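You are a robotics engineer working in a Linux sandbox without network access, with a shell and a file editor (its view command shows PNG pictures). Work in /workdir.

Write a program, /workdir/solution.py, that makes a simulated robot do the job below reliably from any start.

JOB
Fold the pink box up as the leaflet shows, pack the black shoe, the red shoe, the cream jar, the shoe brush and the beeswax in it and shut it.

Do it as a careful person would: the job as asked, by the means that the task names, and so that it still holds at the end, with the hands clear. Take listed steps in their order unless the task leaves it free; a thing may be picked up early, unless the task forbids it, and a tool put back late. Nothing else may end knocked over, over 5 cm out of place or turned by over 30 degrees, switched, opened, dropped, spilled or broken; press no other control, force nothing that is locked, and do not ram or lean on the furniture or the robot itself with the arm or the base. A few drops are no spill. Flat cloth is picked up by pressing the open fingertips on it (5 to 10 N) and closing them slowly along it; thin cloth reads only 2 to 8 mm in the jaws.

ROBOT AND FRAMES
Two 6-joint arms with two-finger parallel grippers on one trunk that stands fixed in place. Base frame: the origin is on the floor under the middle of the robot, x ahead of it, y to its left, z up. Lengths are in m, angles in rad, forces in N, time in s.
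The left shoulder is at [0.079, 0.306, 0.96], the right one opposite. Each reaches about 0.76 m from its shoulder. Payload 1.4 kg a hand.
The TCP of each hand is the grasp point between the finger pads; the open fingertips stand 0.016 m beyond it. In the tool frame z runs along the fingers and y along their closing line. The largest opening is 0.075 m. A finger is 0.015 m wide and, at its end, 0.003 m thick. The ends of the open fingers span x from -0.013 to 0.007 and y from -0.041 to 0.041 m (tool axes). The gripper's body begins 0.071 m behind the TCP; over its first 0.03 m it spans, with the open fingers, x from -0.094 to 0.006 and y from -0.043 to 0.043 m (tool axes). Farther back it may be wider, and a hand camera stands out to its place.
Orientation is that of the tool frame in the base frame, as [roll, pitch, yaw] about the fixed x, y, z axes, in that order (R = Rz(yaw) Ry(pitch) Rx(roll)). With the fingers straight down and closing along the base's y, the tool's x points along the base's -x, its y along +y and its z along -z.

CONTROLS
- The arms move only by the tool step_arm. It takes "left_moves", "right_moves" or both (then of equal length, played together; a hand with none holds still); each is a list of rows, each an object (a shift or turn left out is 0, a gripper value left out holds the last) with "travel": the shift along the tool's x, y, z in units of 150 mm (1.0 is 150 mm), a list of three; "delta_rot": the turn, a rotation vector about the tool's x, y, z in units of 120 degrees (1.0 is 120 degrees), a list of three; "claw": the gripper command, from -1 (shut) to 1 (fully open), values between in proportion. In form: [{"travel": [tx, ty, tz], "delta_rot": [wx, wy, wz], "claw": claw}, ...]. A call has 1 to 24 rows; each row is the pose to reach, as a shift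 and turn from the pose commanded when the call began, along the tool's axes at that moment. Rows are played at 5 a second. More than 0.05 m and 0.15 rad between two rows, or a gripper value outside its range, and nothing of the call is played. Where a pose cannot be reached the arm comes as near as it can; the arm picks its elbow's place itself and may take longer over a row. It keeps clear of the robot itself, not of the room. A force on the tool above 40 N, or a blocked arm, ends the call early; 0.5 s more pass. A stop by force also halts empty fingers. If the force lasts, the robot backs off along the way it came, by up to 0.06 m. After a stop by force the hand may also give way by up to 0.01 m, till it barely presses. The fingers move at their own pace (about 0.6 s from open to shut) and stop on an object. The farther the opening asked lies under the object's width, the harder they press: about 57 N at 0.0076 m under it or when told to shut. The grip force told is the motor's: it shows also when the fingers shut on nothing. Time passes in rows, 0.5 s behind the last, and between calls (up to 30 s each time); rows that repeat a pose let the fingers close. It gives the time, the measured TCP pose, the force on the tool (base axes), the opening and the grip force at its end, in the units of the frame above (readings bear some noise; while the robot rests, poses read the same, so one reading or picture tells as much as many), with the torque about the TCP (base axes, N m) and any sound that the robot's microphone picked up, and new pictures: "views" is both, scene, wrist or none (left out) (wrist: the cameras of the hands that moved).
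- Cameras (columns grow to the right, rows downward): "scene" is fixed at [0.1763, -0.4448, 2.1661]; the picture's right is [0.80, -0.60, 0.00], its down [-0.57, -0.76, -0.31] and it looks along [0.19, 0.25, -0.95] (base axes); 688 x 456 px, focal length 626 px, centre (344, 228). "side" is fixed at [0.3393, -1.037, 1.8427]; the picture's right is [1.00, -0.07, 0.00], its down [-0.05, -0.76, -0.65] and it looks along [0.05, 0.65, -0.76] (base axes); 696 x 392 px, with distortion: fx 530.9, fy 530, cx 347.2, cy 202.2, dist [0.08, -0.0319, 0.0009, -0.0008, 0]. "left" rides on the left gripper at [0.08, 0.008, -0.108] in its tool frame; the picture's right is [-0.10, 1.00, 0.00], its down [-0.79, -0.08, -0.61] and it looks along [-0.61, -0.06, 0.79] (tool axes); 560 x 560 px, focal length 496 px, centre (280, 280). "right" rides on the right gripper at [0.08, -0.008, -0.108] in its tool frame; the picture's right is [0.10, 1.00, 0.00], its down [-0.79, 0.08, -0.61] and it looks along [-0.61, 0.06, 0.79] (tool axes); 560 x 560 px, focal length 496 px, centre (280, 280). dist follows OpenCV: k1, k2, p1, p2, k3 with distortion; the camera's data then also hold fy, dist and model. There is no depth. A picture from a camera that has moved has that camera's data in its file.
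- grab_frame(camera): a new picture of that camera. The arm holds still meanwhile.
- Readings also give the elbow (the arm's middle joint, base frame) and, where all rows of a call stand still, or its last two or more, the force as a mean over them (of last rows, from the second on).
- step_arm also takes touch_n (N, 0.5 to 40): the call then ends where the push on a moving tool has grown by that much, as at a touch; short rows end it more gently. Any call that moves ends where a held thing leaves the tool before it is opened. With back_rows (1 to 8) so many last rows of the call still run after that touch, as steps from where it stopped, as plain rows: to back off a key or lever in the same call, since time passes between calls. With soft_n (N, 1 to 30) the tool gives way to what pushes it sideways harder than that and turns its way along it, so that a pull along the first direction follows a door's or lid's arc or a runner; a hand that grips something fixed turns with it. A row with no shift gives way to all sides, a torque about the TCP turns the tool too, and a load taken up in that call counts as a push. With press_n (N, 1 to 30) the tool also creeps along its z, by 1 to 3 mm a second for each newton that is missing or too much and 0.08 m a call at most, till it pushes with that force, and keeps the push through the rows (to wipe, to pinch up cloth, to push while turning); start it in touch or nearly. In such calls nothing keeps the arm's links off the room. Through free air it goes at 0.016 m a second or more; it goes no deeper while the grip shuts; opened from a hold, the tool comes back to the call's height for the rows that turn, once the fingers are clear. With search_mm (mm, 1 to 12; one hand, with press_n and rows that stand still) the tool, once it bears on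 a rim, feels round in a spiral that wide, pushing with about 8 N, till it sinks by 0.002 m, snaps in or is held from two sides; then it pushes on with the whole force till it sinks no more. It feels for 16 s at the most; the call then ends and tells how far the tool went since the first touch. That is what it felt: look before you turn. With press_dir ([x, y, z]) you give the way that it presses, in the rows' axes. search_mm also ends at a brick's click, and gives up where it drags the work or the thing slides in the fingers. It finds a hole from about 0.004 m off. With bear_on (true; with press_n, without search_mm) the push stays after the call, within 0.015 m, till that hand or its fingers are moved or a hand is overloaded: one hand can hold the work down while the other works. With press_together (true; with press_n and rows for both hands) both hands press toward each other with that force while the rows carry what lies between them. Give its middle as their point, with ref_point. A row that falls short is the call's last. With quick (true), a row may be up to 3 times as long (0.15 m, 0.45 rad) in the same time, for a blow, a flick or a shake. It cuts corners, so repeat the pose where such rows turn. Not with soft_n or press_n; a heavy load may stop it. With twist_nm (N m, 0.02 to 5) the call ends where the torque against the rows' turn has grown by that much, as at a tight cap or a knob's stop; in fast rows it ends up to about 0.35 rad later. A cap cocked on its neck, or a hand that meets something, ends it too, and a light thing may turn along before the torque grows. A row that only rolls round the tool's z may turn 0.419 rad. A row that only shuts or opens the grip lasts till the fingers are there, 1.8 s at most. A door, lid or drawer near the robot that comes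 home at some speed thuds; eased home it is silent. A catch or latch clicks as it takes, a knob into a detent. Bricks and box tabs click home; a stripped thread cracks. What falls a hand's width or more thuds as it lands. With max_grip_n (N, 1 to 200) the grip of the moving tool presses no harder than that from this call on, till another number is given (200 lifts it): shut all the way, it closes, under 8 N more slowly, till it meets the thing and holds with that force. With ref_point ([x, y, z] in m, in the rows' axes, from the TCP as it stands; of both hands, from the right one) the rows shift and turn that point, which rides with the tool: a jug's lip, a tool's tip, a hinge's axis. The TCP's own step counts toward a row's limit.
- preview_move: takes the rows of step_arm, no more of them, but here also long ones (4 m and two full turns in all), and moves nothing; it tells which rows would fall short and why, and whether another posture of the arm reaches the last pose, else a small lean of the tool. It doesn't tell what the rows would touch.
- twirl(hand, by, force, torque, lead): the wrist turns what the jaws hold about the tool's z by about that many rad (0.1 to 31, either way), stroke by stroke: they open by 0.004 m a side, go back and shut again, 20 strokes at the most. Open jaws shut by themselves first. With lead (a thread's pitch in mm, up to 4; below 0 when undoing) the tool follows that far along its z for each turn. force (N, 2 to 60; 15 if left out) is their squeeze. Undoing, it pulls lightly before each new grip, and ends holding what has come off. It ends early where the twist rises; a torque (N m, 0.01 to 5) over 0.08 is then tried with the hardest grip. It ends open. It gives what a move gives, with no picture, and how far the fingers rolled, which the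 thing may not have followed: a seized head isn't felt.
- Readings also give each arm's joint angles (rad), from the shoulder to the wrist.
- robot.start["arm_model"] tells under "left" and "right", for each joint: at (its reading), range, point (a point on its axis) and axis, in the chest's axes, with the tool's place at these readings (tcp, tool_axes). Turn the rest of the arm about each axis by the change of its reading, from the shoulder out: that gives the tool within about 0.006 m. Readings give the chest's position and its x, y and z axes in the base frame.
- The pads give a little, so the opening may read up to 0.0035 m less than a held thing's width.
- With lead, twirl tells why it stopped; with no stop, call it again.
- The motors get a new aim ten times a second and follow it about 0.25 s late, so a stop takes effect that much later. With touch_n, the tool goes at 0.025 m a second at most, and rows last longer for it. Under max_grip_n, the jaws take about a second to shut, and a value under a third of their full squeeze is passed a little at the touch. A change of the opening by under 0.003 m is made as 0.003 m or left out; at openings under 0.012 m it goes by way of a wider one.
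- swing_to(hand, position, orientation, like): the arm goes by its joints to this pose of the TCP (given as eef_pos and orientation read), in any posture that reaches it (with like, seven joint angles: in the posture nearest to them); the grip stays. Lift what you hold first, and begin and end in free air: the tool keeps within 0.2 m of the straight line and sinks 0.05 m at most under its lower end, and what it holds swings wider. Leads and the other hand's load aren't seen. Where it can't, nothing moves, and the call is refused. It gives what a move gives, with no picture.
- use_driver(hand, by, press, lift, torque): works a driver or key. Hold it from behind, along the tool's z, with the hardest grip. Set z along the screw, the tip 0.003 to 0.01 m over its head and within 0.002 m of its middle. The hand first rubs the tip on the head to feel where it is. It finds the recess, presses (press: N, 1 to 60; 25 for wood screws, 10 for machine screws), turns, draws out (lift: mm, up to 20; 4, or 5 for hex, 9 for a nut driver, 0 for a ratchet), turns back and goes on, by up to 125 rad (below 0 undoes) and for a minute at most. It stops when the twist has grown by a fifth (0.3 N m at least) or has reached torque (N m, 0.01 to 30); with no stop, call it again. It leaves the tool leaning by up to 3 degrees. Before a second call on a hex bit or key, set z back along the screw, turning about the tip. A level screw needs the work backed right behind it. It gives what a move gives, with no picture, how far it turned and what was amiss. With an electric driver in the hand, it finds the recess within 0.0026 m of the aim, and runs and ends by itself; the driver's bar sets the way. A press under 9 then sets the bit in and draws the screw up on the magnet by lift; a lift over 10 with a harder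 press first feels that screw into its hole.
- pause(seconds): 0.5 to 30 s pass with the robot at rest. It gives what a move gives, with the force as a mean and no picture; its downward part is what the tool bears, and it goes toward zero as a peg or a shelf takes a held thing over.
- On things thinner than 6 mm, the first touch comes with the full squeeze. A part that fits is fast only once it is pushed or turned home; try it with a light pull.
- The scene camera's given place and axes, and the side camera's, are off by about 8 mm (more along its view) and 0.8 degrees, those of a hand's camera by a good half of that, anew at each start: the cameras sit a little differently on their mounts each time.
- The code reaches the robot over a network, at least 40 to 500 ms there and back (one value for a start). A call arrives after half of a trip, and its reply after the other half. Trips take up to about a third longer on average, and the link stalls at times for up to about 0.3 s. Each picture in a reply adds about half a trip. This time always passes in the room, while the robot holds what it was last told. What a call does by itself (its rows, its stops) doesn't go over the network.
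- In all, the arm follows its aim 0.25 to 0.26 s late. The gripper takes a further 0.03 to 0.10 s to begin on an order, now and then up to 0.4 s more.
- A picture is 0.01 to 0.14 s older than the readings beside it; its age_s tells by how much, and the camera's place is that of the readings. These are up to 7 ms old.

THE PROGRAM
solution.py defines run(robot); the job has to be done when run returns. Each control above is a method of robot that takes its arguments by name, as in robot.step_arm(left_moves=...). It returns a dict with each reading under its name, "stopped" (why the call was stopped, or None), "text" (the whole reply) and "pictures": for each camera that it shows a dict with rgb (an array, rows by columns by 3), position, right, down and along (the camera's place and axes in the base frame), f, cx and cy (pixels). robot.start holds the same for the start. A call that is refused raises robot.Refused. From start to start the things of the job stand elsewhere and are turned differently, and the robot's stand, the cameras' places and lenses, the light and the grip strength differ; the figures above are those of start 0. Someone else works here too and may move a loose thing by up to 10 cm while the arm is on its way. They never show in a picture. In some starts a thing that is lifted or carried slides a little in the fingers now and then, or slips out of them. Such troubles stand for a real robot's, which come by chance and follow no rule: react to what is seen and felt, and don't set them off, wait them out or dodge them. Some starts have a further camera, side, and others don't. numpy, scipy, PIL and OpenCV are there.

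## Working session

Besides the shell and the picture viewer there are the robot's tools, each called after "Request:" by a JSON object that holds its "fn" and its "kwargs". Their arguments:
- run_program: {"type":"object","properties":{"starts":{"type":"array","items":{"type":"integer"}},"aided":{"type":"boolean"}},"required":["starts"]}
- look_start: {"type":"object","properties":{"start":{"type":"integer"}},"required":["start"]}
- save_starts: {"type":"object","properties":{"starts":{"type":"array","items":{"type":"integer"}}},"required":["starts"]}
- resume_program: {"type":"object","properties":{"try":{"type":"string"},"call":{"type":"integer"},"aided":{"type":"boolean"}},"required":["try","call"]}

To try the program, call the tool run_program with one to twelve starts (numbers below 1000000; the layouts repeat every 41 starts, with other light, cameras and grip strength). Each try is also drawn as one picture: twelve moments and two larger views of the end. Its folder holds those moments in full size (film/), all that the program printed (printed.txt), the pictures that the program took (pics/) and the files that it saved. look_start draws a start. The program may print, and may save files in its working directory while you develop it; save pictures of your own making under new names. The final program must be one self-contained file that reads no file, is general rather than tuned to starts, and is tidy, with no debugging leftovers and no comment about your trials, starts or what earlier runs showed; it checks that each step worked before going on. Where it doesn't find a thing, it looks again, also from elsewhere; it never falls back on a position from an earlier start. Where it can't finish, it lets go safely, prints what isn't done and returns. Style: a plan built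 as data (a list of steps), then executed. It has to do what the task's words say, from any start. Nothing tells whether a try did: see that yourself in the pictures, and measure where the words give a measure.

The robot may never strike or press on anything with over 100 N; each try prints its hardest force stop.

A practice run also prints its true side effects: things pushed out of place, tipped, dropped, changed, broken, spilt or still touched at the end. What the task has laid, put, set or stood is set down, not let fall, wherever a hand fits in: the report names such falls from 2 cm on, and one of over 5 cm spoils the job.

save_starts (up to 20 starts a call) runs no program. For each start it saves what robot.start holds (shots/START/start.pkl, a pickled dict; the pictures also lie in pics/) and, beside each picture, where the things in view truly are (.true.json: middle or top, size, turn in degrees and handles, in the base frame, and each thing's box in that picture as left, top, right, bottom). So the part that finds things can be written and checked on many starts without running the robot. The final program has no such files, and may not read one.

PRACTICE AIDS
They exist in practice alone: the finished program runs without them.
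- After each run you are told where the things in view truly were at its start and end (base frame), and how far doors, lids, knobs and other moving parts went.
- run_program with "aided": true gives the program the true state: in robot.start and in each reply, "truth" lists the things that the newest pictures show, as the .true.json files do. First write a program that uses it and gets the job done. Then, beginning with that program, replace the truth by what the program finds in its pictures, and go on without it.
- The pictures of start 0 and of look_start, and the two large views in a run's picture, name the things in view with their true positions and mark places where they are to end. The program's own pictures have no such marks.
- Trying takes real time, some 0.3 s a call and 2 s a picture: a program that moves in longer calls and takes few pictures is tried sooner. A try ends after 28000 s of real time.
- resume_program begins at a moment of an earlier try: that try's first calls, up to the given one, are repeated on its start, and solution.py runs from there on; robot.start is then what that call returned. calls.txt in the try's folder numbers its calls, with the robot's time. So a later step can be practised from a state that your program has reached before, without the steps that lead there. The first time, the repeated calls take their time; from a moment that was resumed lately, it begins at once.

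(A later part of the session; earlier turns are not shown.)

View /workdir/look497.png

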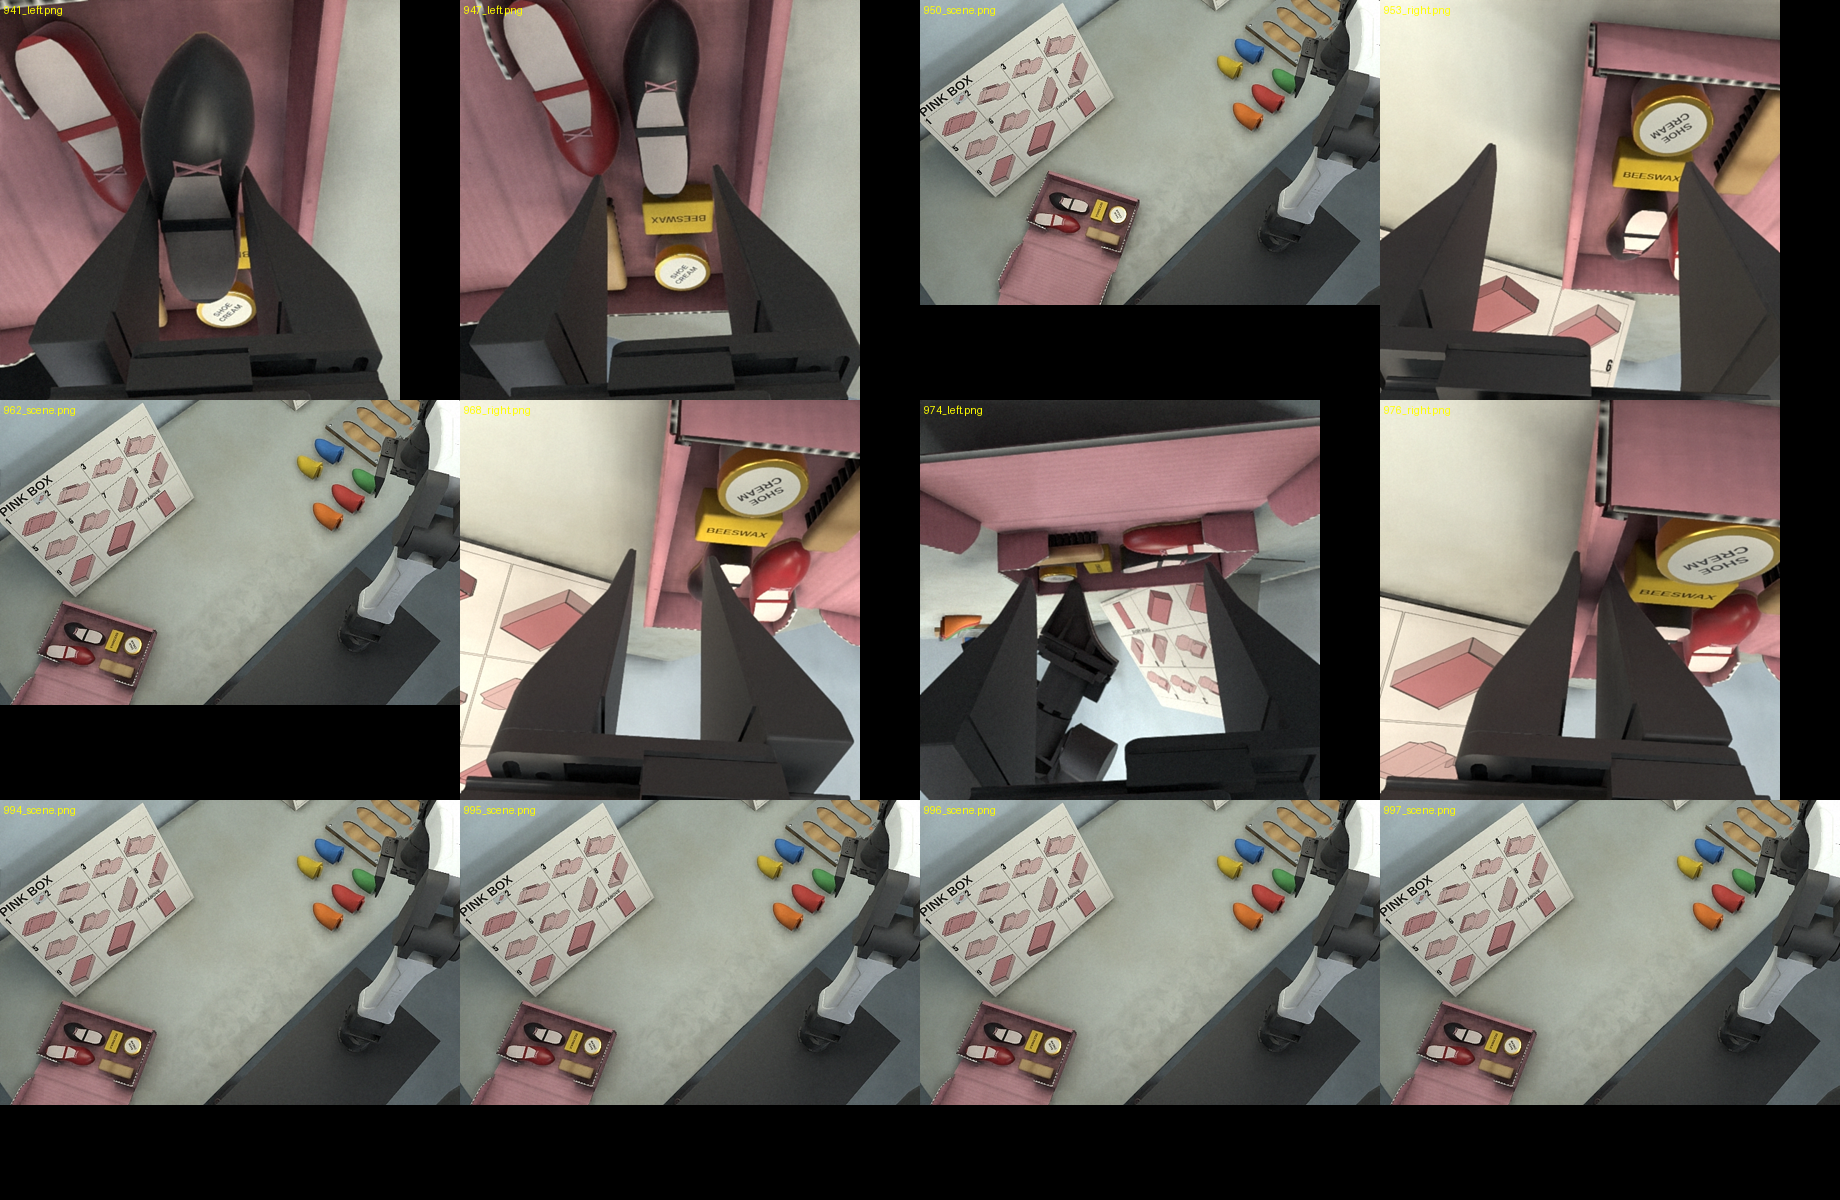

